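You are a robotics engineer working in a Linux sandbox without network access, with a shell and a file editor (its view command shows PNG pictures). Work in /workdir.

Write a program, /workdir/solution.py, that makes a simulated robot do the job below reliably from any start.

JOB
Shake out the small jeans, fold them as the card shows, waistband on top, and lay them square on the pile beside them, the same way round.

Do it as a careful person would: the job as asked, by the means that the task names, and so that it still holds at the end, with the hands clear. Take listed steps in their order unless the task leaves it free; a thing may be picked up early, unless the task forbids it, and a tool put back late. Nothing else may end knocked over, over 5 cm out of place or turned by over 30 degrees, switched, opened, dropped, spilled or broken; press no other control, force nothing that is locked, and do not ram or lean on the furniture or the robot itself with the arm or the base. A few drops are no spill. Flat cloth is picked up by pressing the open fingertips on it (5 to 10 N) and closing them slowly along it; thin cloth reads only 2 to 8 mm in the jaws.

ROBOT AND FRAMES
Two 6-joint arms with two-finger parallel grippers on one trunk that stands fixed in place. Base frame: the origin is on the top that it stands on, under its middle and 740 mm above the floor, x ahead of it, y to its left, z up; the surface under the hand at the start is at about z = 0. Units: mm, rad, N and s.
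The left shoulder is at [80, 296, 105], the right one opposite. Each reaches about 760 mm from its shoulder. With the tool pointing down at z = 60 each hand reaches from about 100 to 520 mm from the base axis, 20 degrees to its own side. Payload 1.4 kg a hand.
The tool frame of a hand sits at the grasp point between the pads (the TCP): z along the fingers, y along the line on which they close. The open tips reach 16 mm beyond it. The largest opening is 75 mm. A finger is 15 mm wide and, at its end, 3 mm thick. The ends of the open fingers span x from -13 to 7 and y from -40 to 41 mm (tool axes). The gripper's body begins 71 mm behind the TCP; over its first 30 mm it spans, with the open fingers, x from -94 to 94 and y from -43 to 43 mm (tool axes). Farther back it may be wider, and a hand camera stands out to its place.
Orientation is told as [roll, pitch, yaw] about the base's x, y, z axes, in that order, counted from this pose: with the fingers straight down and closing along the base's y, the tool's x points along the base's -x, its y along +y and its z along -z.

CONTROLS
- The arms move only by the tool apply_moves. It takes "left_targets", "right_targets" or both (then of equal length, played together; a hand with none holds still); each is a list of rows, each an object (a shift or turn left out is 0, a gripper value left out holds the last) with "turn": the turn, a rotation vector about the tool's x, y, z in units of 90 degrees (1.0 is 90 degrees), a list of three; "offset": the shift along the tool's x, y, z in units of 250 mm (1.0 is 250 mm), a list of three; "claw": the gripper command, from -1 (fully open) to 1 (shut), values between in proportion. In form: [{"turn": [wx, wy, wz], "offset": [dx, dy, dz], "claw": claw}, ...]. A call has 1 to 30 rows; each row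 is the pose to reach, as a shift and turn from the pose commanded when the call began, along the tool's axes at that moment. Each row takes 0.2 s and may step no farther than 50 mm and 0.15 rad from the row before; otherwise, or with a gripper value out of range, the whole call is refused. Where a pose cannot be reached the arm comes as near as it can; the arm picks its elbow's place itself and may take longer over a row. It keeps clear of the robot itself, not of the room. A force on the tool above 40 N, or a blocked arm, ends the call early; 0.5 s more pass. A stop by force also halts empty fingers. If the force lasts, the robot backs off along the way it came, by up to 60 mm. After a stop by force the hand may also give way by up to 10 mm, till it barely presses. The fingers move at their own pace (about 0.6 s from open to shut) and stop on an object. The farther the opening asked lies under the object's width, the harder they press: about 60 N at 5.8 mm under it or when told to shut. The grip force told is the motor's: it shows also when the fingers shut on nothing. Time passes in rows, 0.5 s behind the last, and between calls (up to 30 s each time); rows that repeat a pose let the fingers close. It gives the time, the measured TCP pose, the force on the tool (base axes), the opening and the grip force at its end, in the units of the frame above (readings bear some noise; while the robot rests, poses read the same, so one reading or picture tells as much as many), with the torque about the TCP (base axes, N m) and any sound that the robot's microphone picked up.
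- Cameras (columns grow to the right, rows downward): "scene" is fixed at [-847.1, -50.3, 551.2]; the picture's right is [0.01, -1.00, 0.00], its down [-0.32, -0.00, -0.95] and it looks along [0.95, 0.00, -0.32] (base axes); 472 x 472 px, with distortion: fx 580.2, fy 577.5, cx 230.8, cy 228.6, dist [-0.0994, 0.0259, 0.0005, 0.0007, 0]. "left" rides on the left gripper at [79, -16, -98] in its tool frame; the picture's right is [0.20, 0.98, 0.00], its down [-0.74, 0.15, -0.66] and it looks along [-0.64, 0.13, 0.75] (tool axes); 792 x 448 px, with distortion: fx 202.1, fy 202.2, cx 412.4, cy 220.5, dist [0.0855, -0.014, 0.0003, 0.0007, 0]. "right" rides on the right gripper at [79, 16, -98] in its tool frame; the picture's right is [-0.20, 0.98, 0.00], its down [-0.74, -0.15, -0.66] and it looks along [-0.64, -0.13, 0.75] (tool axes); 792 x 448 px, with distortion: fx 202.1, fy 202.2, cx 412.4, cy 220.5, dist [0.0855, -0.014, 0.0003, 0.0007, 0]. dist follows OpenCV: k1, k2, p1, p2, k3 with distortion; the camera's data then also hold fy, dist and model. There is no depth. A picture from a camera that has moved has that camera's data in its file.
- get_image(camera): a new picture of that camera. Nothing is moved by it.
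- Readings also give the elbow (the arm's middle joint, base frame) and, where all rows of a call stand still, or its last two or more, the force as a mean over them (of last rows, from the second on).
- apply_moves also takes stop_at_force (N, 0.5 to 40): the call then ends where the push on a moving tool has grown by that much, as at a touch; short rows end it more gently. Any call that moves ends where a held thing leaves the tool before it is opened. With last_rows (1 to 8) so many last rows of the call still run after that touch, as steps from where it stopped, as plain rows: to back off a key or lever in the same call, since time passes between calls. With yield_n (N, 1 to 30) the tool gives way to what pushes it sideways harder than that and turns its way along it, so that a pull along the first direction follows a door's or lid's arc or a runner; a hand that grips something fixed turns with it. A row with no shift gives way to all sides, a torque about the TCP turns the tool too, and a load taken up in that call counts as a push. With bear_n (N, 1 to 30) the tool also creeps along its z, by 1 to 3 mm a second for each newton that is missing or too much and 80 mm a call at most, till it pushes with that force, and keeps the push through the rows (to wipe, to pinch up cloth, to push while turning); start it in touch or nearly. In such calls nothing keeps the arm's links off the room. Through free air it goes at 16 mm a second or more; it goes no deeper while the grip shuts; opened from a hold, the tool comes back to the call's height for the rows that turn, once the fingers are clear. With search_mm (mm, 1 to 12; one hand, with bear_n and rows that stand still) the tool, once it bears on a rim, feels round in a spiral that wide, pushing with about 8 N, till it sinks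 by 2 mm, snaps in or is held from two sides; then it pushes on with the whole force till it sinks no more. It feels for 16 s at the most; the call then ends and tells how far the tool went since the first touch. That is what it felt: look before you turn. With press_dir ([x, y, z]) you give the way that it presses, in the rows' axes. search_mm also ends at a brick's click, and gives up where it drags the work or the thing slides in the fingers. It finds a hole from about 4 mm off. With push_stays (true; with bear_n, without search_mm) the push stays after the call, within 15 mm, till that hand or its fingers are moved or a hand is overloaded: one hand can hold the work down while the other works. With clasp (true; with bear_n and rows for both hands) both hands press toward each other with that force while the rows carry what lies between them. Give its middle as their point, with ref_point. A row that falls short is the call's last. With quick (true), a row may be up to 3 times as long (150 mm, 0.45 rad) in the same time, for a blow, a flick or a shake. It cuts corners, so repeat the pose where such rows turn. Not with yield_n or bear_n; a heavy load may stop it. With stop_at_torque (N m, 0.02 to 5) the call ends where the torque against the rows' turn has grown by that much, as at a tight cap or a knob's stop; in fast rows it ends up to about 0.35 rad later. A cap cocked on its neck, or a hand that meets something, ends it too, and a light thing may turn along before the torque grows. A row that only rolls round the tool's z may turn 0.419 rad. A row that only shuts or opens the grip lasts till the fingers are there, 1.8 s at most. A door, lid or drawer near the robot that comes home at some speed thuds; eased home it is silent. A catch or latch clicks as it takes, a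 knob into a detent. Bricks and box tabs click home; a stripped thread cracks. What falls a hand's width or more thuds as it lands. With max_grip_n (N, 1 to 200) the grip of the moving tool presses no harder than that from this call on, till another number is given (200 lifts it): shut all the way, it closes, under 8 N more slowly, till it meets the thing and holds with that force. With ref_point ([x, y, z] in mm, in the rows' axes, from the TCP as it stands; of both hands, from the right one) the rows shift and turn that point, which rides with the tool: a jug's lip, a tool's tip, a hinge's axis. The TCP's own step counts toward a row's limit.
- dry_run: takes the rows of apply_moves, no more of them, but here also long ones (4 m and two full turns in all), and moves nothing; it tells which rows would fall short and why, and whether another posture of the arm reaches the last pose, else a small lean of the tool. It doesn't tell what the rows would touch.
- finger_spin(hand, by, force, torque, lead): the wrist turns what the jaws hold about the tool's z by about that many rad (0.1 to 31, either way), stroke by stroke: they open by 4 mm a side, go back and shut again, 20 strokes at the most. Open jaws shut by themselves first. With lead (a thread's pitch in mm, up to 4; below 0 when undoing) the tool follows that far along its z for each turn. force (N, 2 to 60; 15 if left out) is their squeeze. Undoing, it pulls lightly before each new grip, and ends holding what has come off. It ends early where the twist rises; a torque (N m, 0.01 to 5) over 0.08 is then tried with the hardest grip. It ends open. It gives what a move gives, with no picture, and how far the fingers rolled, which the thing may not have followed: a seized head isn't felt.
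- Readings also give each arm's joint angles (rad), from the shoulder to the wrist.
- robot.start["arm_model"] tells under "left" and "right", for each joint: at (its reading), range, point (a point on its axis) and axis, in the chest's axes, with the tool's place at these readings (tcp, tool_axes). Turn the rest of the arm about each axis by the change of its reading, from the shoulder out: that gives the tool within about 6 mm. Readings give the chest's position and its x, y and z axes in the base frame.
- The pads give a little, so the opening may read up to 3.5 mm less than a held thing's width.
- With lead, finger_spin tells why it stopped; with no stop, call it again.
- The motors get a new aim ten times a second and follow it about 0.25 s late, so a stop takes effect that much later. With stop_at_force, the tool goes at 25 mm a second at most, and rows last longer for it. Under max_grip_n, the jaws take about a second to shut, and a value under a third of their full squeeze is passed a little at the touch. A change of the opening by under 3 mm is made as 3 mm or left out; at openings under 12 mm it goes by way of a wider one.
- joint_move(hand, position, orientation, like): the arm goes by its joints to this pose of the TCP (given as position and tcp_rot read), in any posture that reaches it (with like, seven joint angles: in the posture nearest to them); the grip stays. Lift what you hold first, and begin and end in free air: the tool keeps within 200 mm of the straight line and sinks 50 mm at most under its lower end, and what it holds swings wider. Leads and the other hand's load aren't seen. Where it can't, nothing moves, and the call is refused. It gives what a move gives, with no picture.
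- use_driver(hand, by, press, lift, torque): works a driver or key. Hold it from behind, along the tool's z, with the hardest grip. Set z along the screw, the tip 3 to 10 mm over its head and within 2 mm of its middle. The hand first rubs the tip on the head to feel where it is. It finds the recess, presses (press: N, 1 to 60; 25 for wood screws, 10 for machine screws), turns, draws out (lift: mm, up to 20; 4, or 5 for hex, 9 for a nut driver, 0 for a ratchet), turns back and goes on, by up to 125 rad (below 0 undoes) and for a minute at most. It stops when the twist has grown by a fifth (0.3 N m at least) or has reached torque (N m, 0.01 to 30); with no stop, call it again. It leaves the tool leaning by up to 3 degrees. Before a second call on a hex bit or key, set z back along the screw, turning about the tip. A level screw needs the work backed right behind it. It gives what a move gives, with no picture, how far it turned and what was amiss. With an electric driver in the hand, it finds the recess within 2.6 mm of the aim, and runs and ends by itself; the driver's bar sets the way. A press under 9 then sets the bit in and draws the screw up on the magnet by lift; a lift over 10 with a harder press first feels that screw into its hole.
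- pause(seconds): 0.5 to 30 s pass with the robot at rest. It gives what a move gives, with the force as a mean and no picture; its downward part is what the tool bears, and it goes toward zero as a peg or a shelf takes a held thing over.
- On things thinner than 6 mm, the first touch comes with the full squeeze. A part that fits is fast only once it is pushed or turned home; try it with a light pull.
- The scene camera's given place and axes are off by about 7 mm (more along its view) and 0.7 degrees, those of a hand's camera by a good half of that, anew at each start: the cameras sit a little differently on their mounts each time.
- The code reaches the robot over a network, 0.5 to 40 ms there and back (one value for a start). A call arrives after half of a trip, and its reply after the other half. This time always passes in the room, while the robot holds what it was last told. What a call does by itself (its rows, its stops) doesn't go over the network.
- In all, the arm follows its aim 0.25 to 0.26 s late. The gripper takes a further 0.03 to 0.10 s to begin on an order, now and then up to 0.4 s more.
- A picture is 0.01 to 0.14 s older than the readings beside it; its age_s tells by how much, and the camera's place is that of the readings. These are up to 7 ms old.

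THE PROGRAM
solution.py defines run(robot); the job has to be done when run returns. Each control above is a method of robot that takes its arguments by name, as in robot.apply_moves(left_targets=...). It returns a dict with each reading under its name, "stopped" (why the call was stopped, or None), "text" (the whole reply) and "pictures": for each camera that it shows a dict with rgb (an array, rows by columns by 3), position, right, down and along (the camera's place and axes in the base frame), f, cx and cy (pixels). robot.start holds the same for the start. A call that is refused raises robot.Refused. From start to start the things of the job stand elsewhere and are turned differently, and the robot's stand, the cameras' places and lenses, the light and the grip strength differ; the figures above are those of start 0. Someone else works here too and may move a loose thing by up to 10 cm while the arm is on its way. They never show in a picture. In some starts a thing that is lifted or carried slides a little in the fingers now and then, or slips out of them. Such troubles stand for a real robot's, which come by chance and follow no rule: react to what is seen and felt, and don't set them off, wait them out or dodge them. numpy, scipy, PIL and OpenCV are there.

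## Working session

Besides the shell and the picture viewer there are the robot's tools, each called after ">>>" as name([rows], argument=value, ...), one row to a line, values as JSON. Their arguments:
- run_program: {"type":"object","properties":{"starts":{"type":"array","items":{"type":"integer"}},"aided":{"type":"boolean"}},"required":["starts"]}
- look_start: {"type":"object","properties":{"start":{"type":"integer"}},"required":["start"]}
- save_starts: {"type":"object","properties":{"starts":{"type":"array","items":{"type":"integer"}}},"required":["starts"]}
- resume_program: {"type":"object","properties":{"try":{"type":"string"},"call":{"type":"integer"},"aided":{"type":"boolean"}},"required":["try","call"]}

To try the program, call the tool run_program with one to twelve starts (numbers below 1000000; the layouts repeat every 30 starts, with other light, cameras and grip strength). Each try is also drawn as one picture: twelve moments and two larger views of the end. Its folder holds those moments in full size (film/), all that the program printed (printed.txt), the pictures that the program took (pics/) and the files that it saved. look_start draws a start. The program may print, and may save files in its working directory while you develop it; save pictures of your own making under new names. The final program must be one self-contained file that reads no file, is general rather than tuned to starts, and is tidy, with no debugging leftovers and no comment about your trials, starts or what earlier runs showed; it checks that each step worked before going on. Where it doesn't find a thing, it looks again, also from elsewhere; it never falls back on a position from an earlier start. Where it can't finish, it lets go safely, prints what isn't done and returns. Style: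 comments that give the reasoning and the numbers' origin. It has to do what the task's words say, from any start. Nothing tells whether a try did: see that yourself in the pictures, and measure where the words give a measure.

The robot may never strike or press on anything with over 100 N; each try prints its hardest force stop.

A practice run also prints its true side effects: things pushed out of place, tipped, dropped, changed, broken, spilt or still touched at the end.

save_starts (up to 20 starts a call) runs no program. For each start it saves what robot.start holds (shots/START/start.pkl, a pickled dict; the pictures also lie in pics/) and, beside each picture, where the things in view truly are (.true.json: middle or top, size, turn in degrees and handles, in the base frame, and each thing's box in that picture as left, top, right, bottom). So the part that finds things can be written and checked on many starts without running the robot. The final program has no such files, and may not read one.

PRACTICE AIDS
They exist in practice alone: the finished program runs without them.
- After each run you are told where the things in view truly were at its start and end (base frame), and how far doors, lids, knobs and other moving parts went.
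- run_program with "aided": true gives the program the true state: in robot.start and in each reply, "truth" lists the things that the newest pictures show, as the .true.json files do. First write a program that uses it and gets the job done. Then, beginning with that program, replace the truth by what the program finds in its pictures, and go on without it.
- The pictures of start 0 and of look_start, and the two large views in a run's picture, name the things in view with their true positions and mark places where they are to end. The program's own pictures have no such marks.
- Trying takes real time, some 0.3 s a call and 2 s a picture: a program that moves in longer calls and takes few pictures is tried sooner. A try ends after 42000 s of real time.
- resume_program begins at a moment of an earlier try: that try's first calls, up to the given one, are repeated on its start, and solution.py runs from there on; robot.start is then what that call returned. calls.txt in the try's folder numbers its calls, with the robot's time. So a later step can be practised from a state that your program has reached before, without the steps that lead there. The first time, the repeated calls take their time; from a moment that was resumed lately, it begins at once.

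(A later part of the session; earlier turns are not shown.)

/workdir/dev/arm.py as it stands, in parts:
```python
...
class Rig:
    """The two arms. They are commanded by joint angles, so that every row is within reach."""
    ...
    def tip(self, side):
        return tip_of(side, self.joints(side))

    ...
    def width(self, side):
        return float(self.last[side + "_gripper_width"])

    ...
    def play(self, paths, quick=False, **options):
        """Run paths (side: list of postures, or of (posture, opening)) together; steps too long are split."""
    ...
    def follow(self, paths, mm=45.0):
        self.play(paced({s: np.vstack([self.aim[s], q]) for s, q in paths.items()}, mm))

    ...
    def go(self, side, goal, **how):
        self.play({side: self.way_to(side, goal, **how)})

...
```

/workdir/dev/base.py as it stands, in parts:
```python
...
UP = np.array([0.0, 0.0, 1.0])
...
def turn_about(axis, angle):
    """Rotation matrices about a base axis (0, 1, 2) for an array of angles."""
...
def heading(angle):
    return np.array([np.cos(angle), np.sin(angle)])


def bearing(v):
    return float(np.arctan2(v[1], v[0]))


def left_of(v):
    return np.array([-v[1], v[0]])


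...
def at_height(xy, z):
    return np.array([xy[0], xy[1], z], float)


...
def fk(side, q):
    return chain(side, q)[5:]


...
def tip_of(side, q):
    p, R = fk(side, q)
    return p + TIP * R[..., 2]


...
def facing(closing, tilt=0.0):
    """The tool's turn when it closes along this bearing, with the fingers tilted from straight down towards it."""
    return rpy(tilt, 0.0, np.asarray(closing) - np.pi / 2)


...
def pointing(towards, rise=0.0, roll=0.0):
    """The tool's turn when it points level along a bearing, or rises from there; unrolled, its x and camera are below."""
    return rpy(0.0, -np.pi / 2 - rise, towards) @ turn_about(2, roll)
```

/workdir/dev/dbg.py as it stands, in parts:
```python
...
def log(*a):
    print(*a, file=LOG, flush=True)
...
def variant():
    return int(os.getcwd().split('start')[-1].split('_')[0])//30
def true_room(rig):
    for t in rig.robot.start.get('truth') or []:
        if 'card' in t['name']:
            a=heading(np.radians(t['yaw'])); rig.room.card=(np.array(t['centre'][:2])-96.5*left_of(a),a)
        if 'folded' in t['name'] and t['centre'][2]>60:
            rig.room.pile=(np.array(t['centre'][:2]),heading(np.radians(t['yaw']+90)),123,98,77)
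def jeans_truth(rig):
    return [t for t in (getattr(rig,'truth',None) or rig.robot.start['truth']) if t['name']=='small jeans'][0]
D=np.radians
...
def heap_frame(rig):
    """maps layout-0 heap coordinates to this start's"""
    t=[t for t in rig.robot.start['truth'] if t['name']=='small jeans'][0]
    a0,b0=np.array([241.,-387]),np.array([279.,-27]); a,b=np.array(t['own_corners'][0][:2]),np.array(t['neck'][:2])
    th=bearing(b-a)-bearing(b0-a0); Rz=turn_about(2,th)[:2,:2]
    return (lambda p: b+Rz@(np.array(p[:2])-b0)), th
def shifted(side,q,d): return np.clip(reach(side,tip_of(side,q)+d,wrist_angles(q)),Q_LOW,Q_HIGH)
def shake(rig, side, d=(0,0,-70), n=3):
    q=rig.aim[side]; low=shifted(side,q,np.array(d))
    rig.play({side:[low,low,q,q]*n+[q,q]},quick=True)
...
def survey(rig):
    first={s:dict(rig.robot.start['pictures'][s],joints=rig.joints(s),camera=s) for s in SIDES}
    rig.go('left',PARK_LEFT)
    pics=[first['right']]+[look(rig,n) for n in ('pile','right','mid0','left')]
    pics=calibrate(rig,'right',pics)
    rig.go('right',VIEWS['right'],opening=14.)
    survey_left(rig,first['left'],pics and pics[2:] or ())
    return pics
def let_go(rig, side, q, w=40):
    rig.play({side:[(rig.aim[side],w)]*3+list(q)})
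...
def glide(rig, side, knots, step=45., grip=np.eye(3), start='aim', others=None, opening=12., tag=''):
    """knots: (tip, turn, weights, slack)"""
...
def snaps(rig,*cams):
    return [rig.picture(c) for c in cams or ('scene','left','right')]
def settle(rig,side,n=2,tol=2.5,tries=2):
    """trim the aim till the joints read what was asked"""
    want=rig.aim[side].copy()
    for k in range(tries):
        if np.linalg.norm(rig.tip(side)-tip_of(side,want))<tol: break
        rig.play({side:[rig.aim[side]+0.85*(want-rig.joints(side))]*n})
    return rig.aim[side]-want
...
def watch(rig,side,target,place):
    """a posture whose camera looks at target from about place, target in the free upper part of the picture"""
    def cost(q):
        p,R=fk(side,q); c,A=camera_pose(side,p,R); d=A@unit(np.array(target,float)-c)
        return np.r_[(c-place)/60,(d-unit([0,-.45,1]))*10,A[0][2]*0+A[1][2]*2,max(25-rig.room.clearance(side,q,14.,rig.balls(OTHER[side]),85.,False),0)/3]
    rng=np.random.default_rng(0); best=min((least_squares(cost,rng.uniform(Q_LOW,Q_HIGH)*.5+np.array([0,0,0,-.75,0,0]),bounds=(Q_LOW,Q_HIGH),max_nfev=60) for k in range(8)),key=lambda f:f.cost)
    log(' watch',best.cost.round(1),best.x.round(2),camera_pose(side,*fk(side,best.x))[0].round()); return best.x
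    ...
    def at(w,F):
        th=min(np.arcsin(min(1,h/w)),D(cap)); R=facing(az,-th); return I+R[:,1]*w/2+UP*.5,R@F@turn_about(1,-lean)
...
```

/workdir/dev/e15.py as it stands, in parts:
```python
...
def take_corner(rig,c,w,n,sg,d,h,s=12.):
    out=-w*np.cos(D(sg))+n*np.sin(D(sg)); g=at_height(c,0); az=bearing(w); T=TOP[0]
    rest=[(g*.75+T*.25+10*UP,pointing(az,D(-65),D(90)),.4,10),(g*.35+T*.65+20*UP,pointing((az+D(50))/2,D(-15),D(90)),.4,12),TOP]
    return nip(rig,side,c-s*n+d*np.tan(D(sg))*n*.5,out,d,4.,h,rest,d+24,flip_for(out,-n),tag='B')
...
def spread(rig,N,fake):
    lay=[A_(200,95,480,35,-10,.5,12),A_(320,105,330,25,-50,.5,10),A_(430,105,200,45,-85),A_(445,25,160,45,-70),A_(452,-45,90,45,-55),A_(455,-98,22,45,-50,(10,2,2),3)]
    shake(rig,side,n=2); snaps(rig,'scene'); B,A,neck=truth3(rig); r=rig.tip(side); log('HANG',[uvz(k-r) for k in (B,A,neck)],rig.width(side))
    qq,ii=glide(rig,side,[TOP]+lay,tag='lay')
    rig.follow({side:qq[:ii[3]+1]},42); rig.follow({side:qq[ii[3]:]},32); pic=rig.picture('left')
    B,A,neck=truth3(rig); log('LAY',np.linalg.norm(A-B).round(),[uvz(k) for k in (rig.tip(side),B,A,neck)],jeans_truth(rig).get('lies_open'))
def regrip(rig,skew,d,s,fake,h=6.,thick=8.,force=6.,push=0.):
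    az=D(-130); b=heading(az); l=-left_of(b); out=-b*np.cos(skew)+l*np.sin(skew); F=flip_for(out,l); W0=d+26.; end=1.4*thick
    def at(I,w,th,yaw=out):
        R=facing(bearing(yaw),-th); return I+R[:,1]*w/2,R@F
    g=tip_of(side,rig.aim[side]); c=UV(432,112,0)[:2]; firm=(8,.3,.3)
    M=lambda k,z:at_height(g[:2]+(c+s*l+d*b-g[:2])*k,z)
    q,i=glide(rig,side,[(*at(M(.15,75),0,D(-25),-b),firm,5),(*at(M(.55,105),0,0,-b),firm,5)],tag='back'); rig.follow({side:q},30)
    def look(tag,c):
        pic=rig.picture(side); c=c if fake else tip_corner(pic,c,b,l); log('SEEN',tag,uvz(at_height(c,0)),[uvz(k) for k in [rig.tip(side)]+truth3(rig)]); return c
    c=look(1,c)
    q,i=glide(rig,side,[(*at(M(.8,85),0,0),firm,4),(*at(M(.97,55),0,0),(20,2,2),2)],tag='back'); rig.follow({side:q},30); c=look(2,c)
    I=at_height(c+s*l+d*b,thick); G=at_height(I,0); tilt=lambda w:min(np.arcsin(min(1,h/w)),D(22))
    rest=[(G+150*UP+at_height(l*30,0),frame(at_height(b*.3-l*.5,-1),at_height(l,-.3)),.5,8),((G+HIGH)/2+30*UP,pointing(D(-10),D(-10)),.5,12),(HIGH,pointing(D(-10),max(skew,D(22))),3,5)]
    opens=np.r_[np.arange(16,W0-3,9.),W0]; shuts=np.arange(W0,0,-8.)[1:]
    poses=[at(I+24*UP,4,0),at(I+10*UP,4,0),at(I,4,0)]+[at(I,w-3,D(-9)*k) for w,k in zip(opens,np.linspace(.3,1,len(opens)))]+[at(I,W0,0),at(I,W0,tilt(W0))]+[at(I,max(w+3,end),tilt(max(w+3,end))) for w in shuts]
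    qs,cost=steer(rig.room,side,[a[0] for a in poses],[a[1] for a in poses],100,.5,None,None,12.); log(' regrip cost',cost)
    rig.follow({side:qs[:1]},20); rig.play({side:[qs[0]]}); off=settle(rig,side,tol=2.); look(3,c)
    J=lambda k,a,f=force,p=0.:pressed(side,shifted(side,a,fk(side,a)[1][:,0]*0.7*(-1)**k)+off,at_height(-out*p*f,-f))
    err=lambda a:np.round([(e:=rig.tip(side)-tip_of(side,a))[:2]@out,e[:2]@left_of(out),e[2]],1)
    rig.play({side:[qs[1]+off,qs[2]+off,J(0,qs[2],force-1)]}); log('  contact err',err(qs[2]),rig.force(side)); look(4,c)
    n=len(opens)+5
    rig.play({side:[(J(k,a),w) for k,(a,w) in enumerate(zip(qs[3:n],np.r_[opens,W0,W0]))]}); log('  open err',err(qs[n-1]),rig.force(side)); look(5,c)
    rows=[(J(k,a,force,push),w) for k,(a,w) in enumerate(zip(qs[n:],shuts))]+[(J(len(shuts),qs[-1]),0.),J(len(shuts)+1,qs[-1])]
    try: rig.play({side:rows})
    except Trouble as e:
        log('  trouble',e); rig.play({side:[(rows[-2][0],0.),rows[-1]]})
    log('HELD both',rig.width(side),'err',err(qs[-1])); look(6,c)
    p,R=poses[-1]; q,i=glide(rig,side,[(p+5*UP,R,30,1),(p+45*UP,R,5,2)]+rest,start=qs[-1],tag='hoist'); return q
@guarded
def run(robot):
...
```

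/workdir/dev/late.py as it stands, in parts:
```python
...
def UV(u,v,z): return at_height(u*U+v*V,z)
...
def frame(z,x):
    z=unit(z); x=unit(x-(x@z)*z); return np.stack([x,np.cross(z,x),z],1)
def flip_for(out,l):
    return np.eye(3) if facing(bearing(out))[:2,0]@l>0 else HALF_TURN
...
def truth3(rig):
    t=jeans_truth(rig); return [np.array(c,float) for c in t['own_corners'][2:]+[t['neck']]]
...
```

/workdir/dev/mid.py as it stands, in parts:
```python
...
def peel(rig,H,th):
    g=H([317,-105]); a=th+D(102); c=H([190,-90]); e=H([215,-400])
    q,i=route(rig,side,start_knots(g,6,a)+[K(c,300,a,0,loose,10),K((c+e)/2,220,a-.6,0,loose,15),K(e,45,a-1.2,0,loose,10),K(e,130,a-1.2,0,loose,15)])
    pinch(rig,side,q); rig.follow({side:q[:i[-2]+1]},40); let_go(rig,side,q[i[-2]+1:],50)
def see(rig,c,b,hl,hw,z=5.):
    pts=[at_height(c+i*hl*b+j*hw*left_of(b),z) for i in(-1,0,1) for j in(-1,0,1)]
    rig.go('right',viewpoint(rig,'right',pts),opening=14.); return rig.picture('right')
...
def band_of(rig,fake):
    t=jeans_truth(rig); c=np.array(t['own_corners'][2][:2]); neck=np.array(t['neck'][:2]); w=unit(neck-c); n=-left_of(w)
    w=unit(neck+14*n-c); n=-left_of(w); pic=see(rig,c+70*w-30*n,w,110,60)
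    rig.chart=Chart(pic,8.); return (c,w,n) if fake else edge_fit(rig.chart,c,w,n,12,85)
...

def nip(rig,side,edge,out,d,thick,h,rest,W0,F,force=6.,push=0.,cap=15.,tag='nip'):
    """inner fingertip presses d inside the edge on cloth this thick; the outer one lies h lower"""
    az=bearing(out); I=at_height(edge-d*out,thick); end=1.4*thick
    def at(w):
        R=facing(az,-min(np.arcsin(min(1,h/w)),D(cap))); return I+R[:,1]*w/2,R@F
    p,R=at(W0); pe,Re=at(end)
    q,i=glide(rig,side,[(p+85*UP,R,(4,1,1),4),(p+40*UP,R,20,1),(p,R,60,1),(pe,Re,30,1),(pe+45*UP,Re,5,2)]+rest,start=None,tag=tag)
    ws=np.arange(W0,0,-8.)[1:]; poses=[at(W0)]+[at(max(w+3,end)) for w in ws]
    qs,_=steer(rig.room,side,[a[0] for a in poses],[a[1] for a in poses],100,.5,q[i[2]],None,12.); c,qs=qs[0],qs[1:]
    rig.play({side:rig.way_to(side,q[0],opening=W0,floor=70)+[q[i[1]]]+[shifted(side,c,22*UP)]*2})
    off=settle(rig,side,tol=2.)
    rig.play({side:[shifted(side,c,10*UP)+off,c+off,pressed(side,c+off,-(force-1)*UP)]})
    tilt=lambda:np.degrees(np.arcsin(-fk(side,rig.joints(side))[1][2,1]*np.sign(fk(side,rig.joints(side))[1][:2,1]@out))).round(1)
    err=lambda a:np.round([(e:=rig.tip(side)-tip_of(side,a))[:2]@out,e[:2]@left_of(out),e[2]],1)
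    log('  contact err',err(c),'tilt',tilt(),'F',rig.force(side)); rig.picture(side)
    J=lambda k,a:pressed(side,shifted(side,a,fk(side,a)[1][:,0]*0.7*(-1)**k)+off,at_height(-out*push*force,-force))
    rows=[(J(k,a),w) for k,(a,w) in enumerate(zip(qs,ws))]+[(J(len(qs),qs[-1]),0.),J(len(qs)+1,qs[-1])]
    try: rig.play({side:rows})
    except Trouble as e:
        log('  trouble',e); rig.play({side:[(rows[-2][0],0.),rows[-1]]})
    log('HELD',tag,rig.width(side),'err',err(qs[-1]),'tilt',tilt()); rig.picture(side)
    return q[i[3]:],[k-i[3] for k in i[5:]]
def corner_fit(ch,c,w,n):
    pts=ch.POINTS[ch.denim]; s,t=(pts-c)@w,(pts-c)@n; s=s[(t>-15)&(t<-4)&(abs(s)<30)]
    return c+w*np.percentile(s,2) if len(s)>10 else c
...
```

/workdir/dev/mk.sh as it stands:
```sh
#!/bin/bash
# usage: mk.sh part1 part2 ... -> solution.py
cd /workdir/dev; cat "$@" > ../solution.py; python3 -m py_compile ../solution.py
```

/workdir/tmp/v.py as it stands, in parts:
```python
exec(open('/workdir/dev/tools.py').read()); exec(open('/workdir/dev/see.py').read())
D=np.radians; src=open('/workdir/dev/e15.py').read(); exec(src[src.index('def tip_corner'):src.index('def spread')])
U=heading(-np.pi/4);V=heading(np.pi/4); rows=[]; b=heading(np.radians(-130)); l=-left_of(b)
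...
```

```bash
cd /workdir; python3 - <<'E'
s=open('dev/mid.py').read()
s=s.replace("cap=15.,tag='nip'):","cap=15.,tag='nip',lean=0.,end=None):").replace("I=at_height(edge-d*out,thick); end=1.4*thick","I=at_height(edge-d*out,thick+6*np.sin(lean)); end=end or 1.4*thick").replace("return I+R[:,1]*w/2,R@F\n    p,R=at(W0)","return I+R[:,1]*w/2,R@F@turn_about(1,-lean)\n    p,R=at(W0)")
open('dev/mid.py','w').write(s)
s=open('dev/e15.py').read()
front=s[:s.index('@guarded')].replace("def regrip(rig,skew,d,s,fake,","def regrip(rig,skew,d,s,fake,rest,")
a=front.index("    rest=[(G+150"); e=front.index("    opens=")
front=front[:a]+"    rest=[(G+150*UP+at_height(l*30,0),frame(at_height(b*.3-l*.5,-1),at_height(l,-.3)),.5,8)]+rest\n"+front[e:]
front+='''def opening_steps(robot):
    rig = Rig(robot); true_room(rig); N=variant()%12; fake='fake' in os.getcwd()
    survey(rig); H,th=heap_frame(rig)
    peel(rig,H,th)
    rig.go("left",watch(rig,"left",(260,-170,100),np.array([260,230,440.])),opening=14.)
    for k in range(3):
        c,w,n=band_of(rig,fake)
        if not fake: c=corner_fit(rig.chart,c,w,n)
        q,i=take_corner(rig,c,w,n,0,29.,1.5,s=14.)
        if rig.width(side)>1.5: break
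        let_go(rig,side,q[1:2])
    rig.follow({side:q}); spread(rig,N,fake); return rig,N,fake
'''
open('dev/front.py','w').write(front)
E
cat > dev/e16.py <<'E'

LAZ=D(-54); LX=heading(LAZ); LY=left_of(LX); L0=UV(254,103,0)[:2]
def LP(x,z,y=0): return at_height(L0+(x-254)*LX+y*LY,z)
def lane(k): k=np.array(k,float); return np.round([(k[:2]-L0)@LX+254,(k[:2]-L0)@LY,k[2]]).astype(int).tolist()
def LK(x,z,az,rise,roll=0,w=(1,3,1),sl=3,y=0): return (LP(x,z,y),pointing(D(az),D(rise),D(roll)),w,sl)
def state(rig,tag,*cams):
    snaps(rig,*cams); t=jeans_truth(rig); log('S',tag,'tip',lane(rig.tip(side)),[lane(k) for k in t['own_corners']+[t['neck']]],[lane(k)[:2] for k in t['corners']],t['top_z'],rig.width(side))
def over(x): return [LK(470,250,36,0),LK(390,225,36,-10,-30),LK(300,150,36,-25,-60),LK(x+12,75,36,-35,-85,2),LK(x,38,36,-40,-90,3,1.5)]
def path(kind,az):
    if kind=='R': return [LK(20,660,az,28),LK(130,590,az-10,15),LK(260,500,(az+36)/2,10),LK(380,400,36,8),LK(480,305,36,5),LK(520,240,36,0)]+over(250)
    return [LK(500,660,az,28),LK(400,595,az+5,15),LK(150,468,50,10),LK(290,435,36,8),LK(355,360,36,5),LK(500,235,36,0)]+over(265)
def lay(rig,kind,az,again):
    Kn=path(kind,az)
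    if again:
        q,i=glide(rig,side,[LK(300,170,36,-25,-60,.5,8),LK(380,330,36,0,0,.5,8),LK(280 if kind=='R' else 430,560,45,15,0,.5,8),Kn[0]],tag='up'); rig.follow({side:q})
    q,i=glide(rig,side,Kn,tag='lay'+kind); rig.play({side:[q[0]]*3}); off=settle(rig,side,tries=1); state(rig,f'hang{kind}{az}','scene','left')
    q=q+off*np.linspace(1,.15,len(q))[:,None]
    rig.follow({side:q[:i[2]+1]},32); state(rig,'hem','left'); rig.follow({side:q[i[2]:i[5]+1]},34); state(rig,'mid','left'); rig.follow({side:q[i[5]:]},30); state(rig,'end','left')
def carry(rig,E,out,kind,d,h,force,lean):
    m,v=rig.room.pile[:2]; top=rig.room.pile[4]; u=-left_of(v); F=flip_for(out,-LY); G=F@turn_about(1,-lean); T=lambda t,z,s=-5:at_height(m+v*t+u*s,top+z)
    C=lambda az,tilt:facing(az,D(-tilt))@G; a0,a1=bearing(out),bearing(v); g=lambda t,z:at_height(E-t*out,z); W=(1,4,1)
    rest=[(g(75,130),C(a0,20),W,5),(g(170,225),C(a0-.2,0),W,6),(g(250,325),C((a0+a1)/2,0),(.3,2,.3),6),(T(-130,245),C(a1,0),W,3),(T(-115,185),C(a1,15),W,2),(T(-50,135),C(a1,25),W,2),(T(25,95),C(a1,40),W,2),(T(70,55),C(a1,55),3,1.5),(T(88,22),C(a1,60),3,1.5)]
    back=-rest[-1][1][:,2]; rest+=[(rest[-1][0]+back*60+10*UP,C(a1,60),2,3),(rest[-1][0]+back*70+110*UP,C(a1,40),.3,6)]
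    q,i=nip(rig,side,E,out,d,17. if kind=='R' else 26.,h,rest,75.,F,force,cap=15. if kind=='R' else 45.,tag='all',lean=lean,end=22.)
    def tell(tag,*c):
        snaps(rig,*c); t=jeans_truth(rig); P=lambda k:np.round([(np.array(k[:2])-m)@v,(np.array(k[:2])-m)@u,k[2]-top]).astype(int).tolist()
        log('P',tag,'tip',P(rig.tip('right')),[P(k) for k in t['own_corners']+[t['neck']]],[P(k)[:2] for k in t['corners']],t['top_z']-top,rig.width(side))
    rig.follow({side:q[:i[2]+1]},32); tell('up','scene','left'); rig.follow({side:q[i[2]:i[3]+1]},30); off=settle(rig,side,tries=1); tell('over','left')
    q[i[3]:]+=off*np.linspace(1,0,len(q)-i[3])[:,None]
    rig.follow({side:q[i[3]:i[6]+1]},25); tell('half','left'); rig.follow({side:q[i[6]:i[8]+1]},22); tell('down','left')
    rig.play({side:[(shifted(side,rig.aim[side],8*UP),42.)]*2}); rig.follow({side:q[i[8]+1:]},25); tell('free','left')
    see(rig,m,v,150,125,100.); log('END',jeans_truth(rig))
@guarded
def run(robot):
    rig,N,fake=opening_steps(robot); kind='RZ'[N%2]; n=N//2
    azs=np.roll([55,85,110] if kind=='R' else [10,45,28],n)[:2]
    q=regrip(rig,D(10),28.,16.,fake,[LK(380,400,20,-10,0,.5,12),LK(260 if kind=='R' else 440,620,40,22,0,.5,10),path(kind,azs[0])[0]]); rig.follow({side:q}); shake(rig,side,n=2)
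    for j,az in enumerate(azs): lay(rig,kind,az,j)
    p,R=fk(side,rig.aim[side]); t=tip_of(side,rig.aim[side]); q,i=glide(rig,side,[(t-R[:,2]*20+6*UP,R,3,2),(t-R[:,2]*70+15*UP,R,3,2),(t-R[:,2]*70+70*UP,R,.3,6)],tag='off')
    rig.play({side:[(shifted(side,rig.aim[side],4*UP),32.)]*2+list(q)})
    see(rig,LP(290,0,20)[:2],LX,220,110,15.); state(rig,'free','left'); B,A,neck=truth3(rig); E=(neck*.3+(A+B)*.35)[:2]
    if fake: E=LP(240,0,15)[:2]
    if kind=='Z' and not fake:
        x=sorted(lane(k)[0] for k in jeans_truth(rig)['corners']); x=(x[0]+x[1])/2; E=E+np.clip(x-lane(at_height(E,0))[0],-15,0)*LX
    if kind=='R': carry(rig,E,-LX,kind,28.,(6,9,12)[n%3],(7,11)[n//3],D(30))
    else: carry(rig,E,-LX,kind,(42,50,56)[n%3],22.,(7,11)[n//3],D(25))
E
sed -i 's/\\|HELD"/\\|HELD\\|^S \\|^P \\|SEEN"/' dev/dry.sh
bash dev/mk.sh base.py plan.py arm.py vis.py see.py view.py cal.py dbg.py late.py mid.py front.py e16.py; bash dev/dry.sh 8 352; tail -n +11 tmp/f8.txt;  tail -n +11 tmp/f352.txt
```

```text
 regrip cost 0.3293435164899815
  open err [ -0.7  -0.9 -11. ] [-1.  -0.4  0.3]
 plan hoist right 2.1 tip err [0, 0, 0, 0, 0, 0] axes err [[0, 0, 0], [3, 2, 3], [11, 13, 9], [7, 14, 16], [2, 9, 9], [2, 4, 4]]
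 plan layR right 5.9 tip err [0, 0, 0, 0, 0, 0, 0, 0, 0, 0, 0] axes err [[2, 4, 4], [2, 7, 7], [3, 2, 4], [7, 1, 7], [9, 3, 10], [10, 7, 12], [10, 6, 10], [3, 1, 2], [6, 3, 6], [5, 4, 6], [5, 3, 6]]
 plan up right 3.3 tip err [0, 0, 0, 0] axes err [[2, 2, 1], [13, 15, 12], [1, 6, 6], [3, 2, 4]]
 plan layR right 4.0 tip err [0, 0, 0, 0, 0, 0, 0, 0, 0, 0, 0] axes err [[3, 3, 4], [3, 2, 4], [1, 2, 2], [4, 2, 4], [8, 3, 8], [9, 7, 11], [10, 6, 10], [2, 1, 2], [6, 3, 6], [5, 4, 6], [5, 3, 6]]
 plan off right 0.8 tip err [0, 0, 0] axes err [[1, 2, 2], [1, 2, 2], [3, 4, 4]]
 view [ 0.4  -0.29 -0.08 -0.12  0.32 -1.13] [3.47] [ 237. -356.  379.]
 plan all right 6.8 tip err [0, 0, 0, 0, 0, 0, 0, 0, 0, 0, 0, 0, 0, 0, 0, 0] axes err [[4, 1, 4], [0, 0, 0], [0, 0, 0], [1, 0, 1], [1, 1, 1], [3, 3, 4], [1, 5, 5], [13, 4, 13], [21, 4, 21], [11, 2, 11], [9, 1, 9], [15, 1, 15], [19, 5, 20], [20, 5, 21], [27, 7,
 view [-0.62  0.3  -0.84 -0.55 -0.44  1.42] [3.54] [ 428. -388.  493.]
END {'name': 'small jeans', 'centre': [217.0, -124.0, 19.0], 'corners': [[65.0, -23.0, 20.0], [230.0, -415.0, 10.0], [328.0, -378.0, 9.0], [272.0, -9.0, 30.0]], 'top_z': 74.0, 'own_corners': [[230.0, -415.0, 10.0], [313.0, -148.0, 5.0], [301.0, -153.0, 8.0], [
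94 move t 145.1 wall 22 | tip [512, -477, 425] F [-1.0, -0.4, 0.3] w 14.0 
 regrip cost 0.40227870973820945
  open err [ -0.7  -0.9 -11. ] [-0.6  0.  -0.7]
 plan hoist right 2.9 tip err [0, 0, 0, 0, 0, 0] axes err [[0, 1, 1], [3, 2, 3], [11, 15, 12], [11, 9, 6], [2, 9, 9], [6, 14, 13]]
 plan layZ right 7.1 tip err [0, 0, 0, 0, 0, 0, 0, 0, 0, 0, 0] axes err [[5, 12, 11], [1, 6, 6], [5, 20, 19], [3, 9, 9], [5, 1, 5], [10, 8, 13], [11, 8, 11], [3, 1, 2], [7, 3, 7], [5, 3, 5], [4, 3, 5]]
 plan up right 3.1 tip err [0, 0, 0, 0] axes err [[4, 2, 4], [10, 11, 8], [4, 12, 11], [3, 3, 3]]
 plan layZ right 6.7 tip err [0, 0, 0, 0, 0, 0, 0, 0, 0, 0, 0] axes err [[3, 4, 4], [5, 1, 5], [5, 18, 18], [4, 9, 9], [5, 1, 5], [11, 8, 13], [11, 8, 11], [3, 1, 2], [7, 3, 7], [5, 3, 5], [4, 3, 5]]
 plan off right 0.8 tip err [0, 0, 0] axes err [[1, 2, 2], [0, 3, 3], [2, 2, 2]]
 view [ 0.76 -0.12 -0.04 -0.21 -0.51  0.63] [3.46] [ 109. -105.  347.]
 plan all right 9.4 tip err [0, 0, 0, 0, 0, 0, 0, 0, 0, 0, 0, 0, 0, 0, 0, 0] axes err [[4, 1, 4], [0, 0, 0], [0, 1, 1], [0, 2, 2], [0, 3, 3], [4, 1, 4], [2, 5, 5], [16, 3, 16], [20, 4, 21], [11, 2, 11], [8, 1, 8], [15, 3, 15], [20, 11, 22], [20, 20, 28], [26, 
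 view [-0.6   0.31 -0.94 -0.35 -0.42  1.42] [3.59] [ 415. -372.  498.]
END {'name': 'small jeans', 'centre': [228.0, -111.0, 19.0], 'corners': [[79.0, -7.0, 20.0], [234.0, -402.0, 10.0], [333.0, -368.0, 9.0], [286.0, 3.0, 30.0]], 'top_z': 74.0, 'own_corners': [[234.0, -402.0, 10.0], [323.0, -138.0, 5.0], [312.0, -142.0, 8.0], [21
94 move t 146.9 wall 20 | tip [493, -457, 419] F [-0.6, 0.0, -0.7] w 14.0 
```

```bash
cd /workdir && ls && ls dev && wc -l dev/*.py solution.py
```

```text
__pycache__
dev
pics
runs
shots
solution.py
start0
tmp
air.py
arm.py
base.py
base_v1.py
cal.py
crops.py
dbg.py
dry.sh
e1.py
e10.py
e11.py
e12.py
e13.py
e14.py
e15.py
e16.py
e2.py
e3.py
e4.py
e5.py
e6.py
e7.py
e8.py
e9.py
fake.py
front.py
grid.py
kin.py
last.py
late.py
mid.py
mk.sh
mont.py
plan.py
r1.py
r2.py
r3.py
reg.py
reg2.py
see.py
tools.py
upright.py
view.py
vis.py
    68 dev/air.py
   126 dev/arm.py
   167 dev/base.py
   143 dev/base_v1.py
    98 dev/cal.py
    12 dev/crops.py
   171 dev/dbg.py
    30 dev/e1.py
    63 dev/e10.py
    32 dev/e11.py
    84 dev/e12.py
    56 dev/e13.py
    54 dev/e14.py
    64 dev/e15.py
    46 dev/e16.py
    25 dev/e2.py
    27 dev/e3.py
    20 dev/e4.py
    46 dev/e5.py
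    26 dev/e6.py
    22 dev/e7.py
    18 dev/e8.py
    45 dev/e9.py
    33 dev/fake.py
    59 dev/front.py
    17 dev/grid.py
    32 dev/kin.py
    20 dev/last.py
   144 dev/late.py
    66 dev/mid.py
    11 dev/mont.py
   155 dev/plan.py
     9 dev/r1.py
    26 dev/r2.py
     8 dev/r3.py
    59 dev/reg.py
    31 dev/reg2.py
    57 dev/see.py
    26 dev/tools.py
    12 dev/upright.py
    30 dev/view.py
    29 dev/vis.py
  1148 solution.py
  3415 total
```

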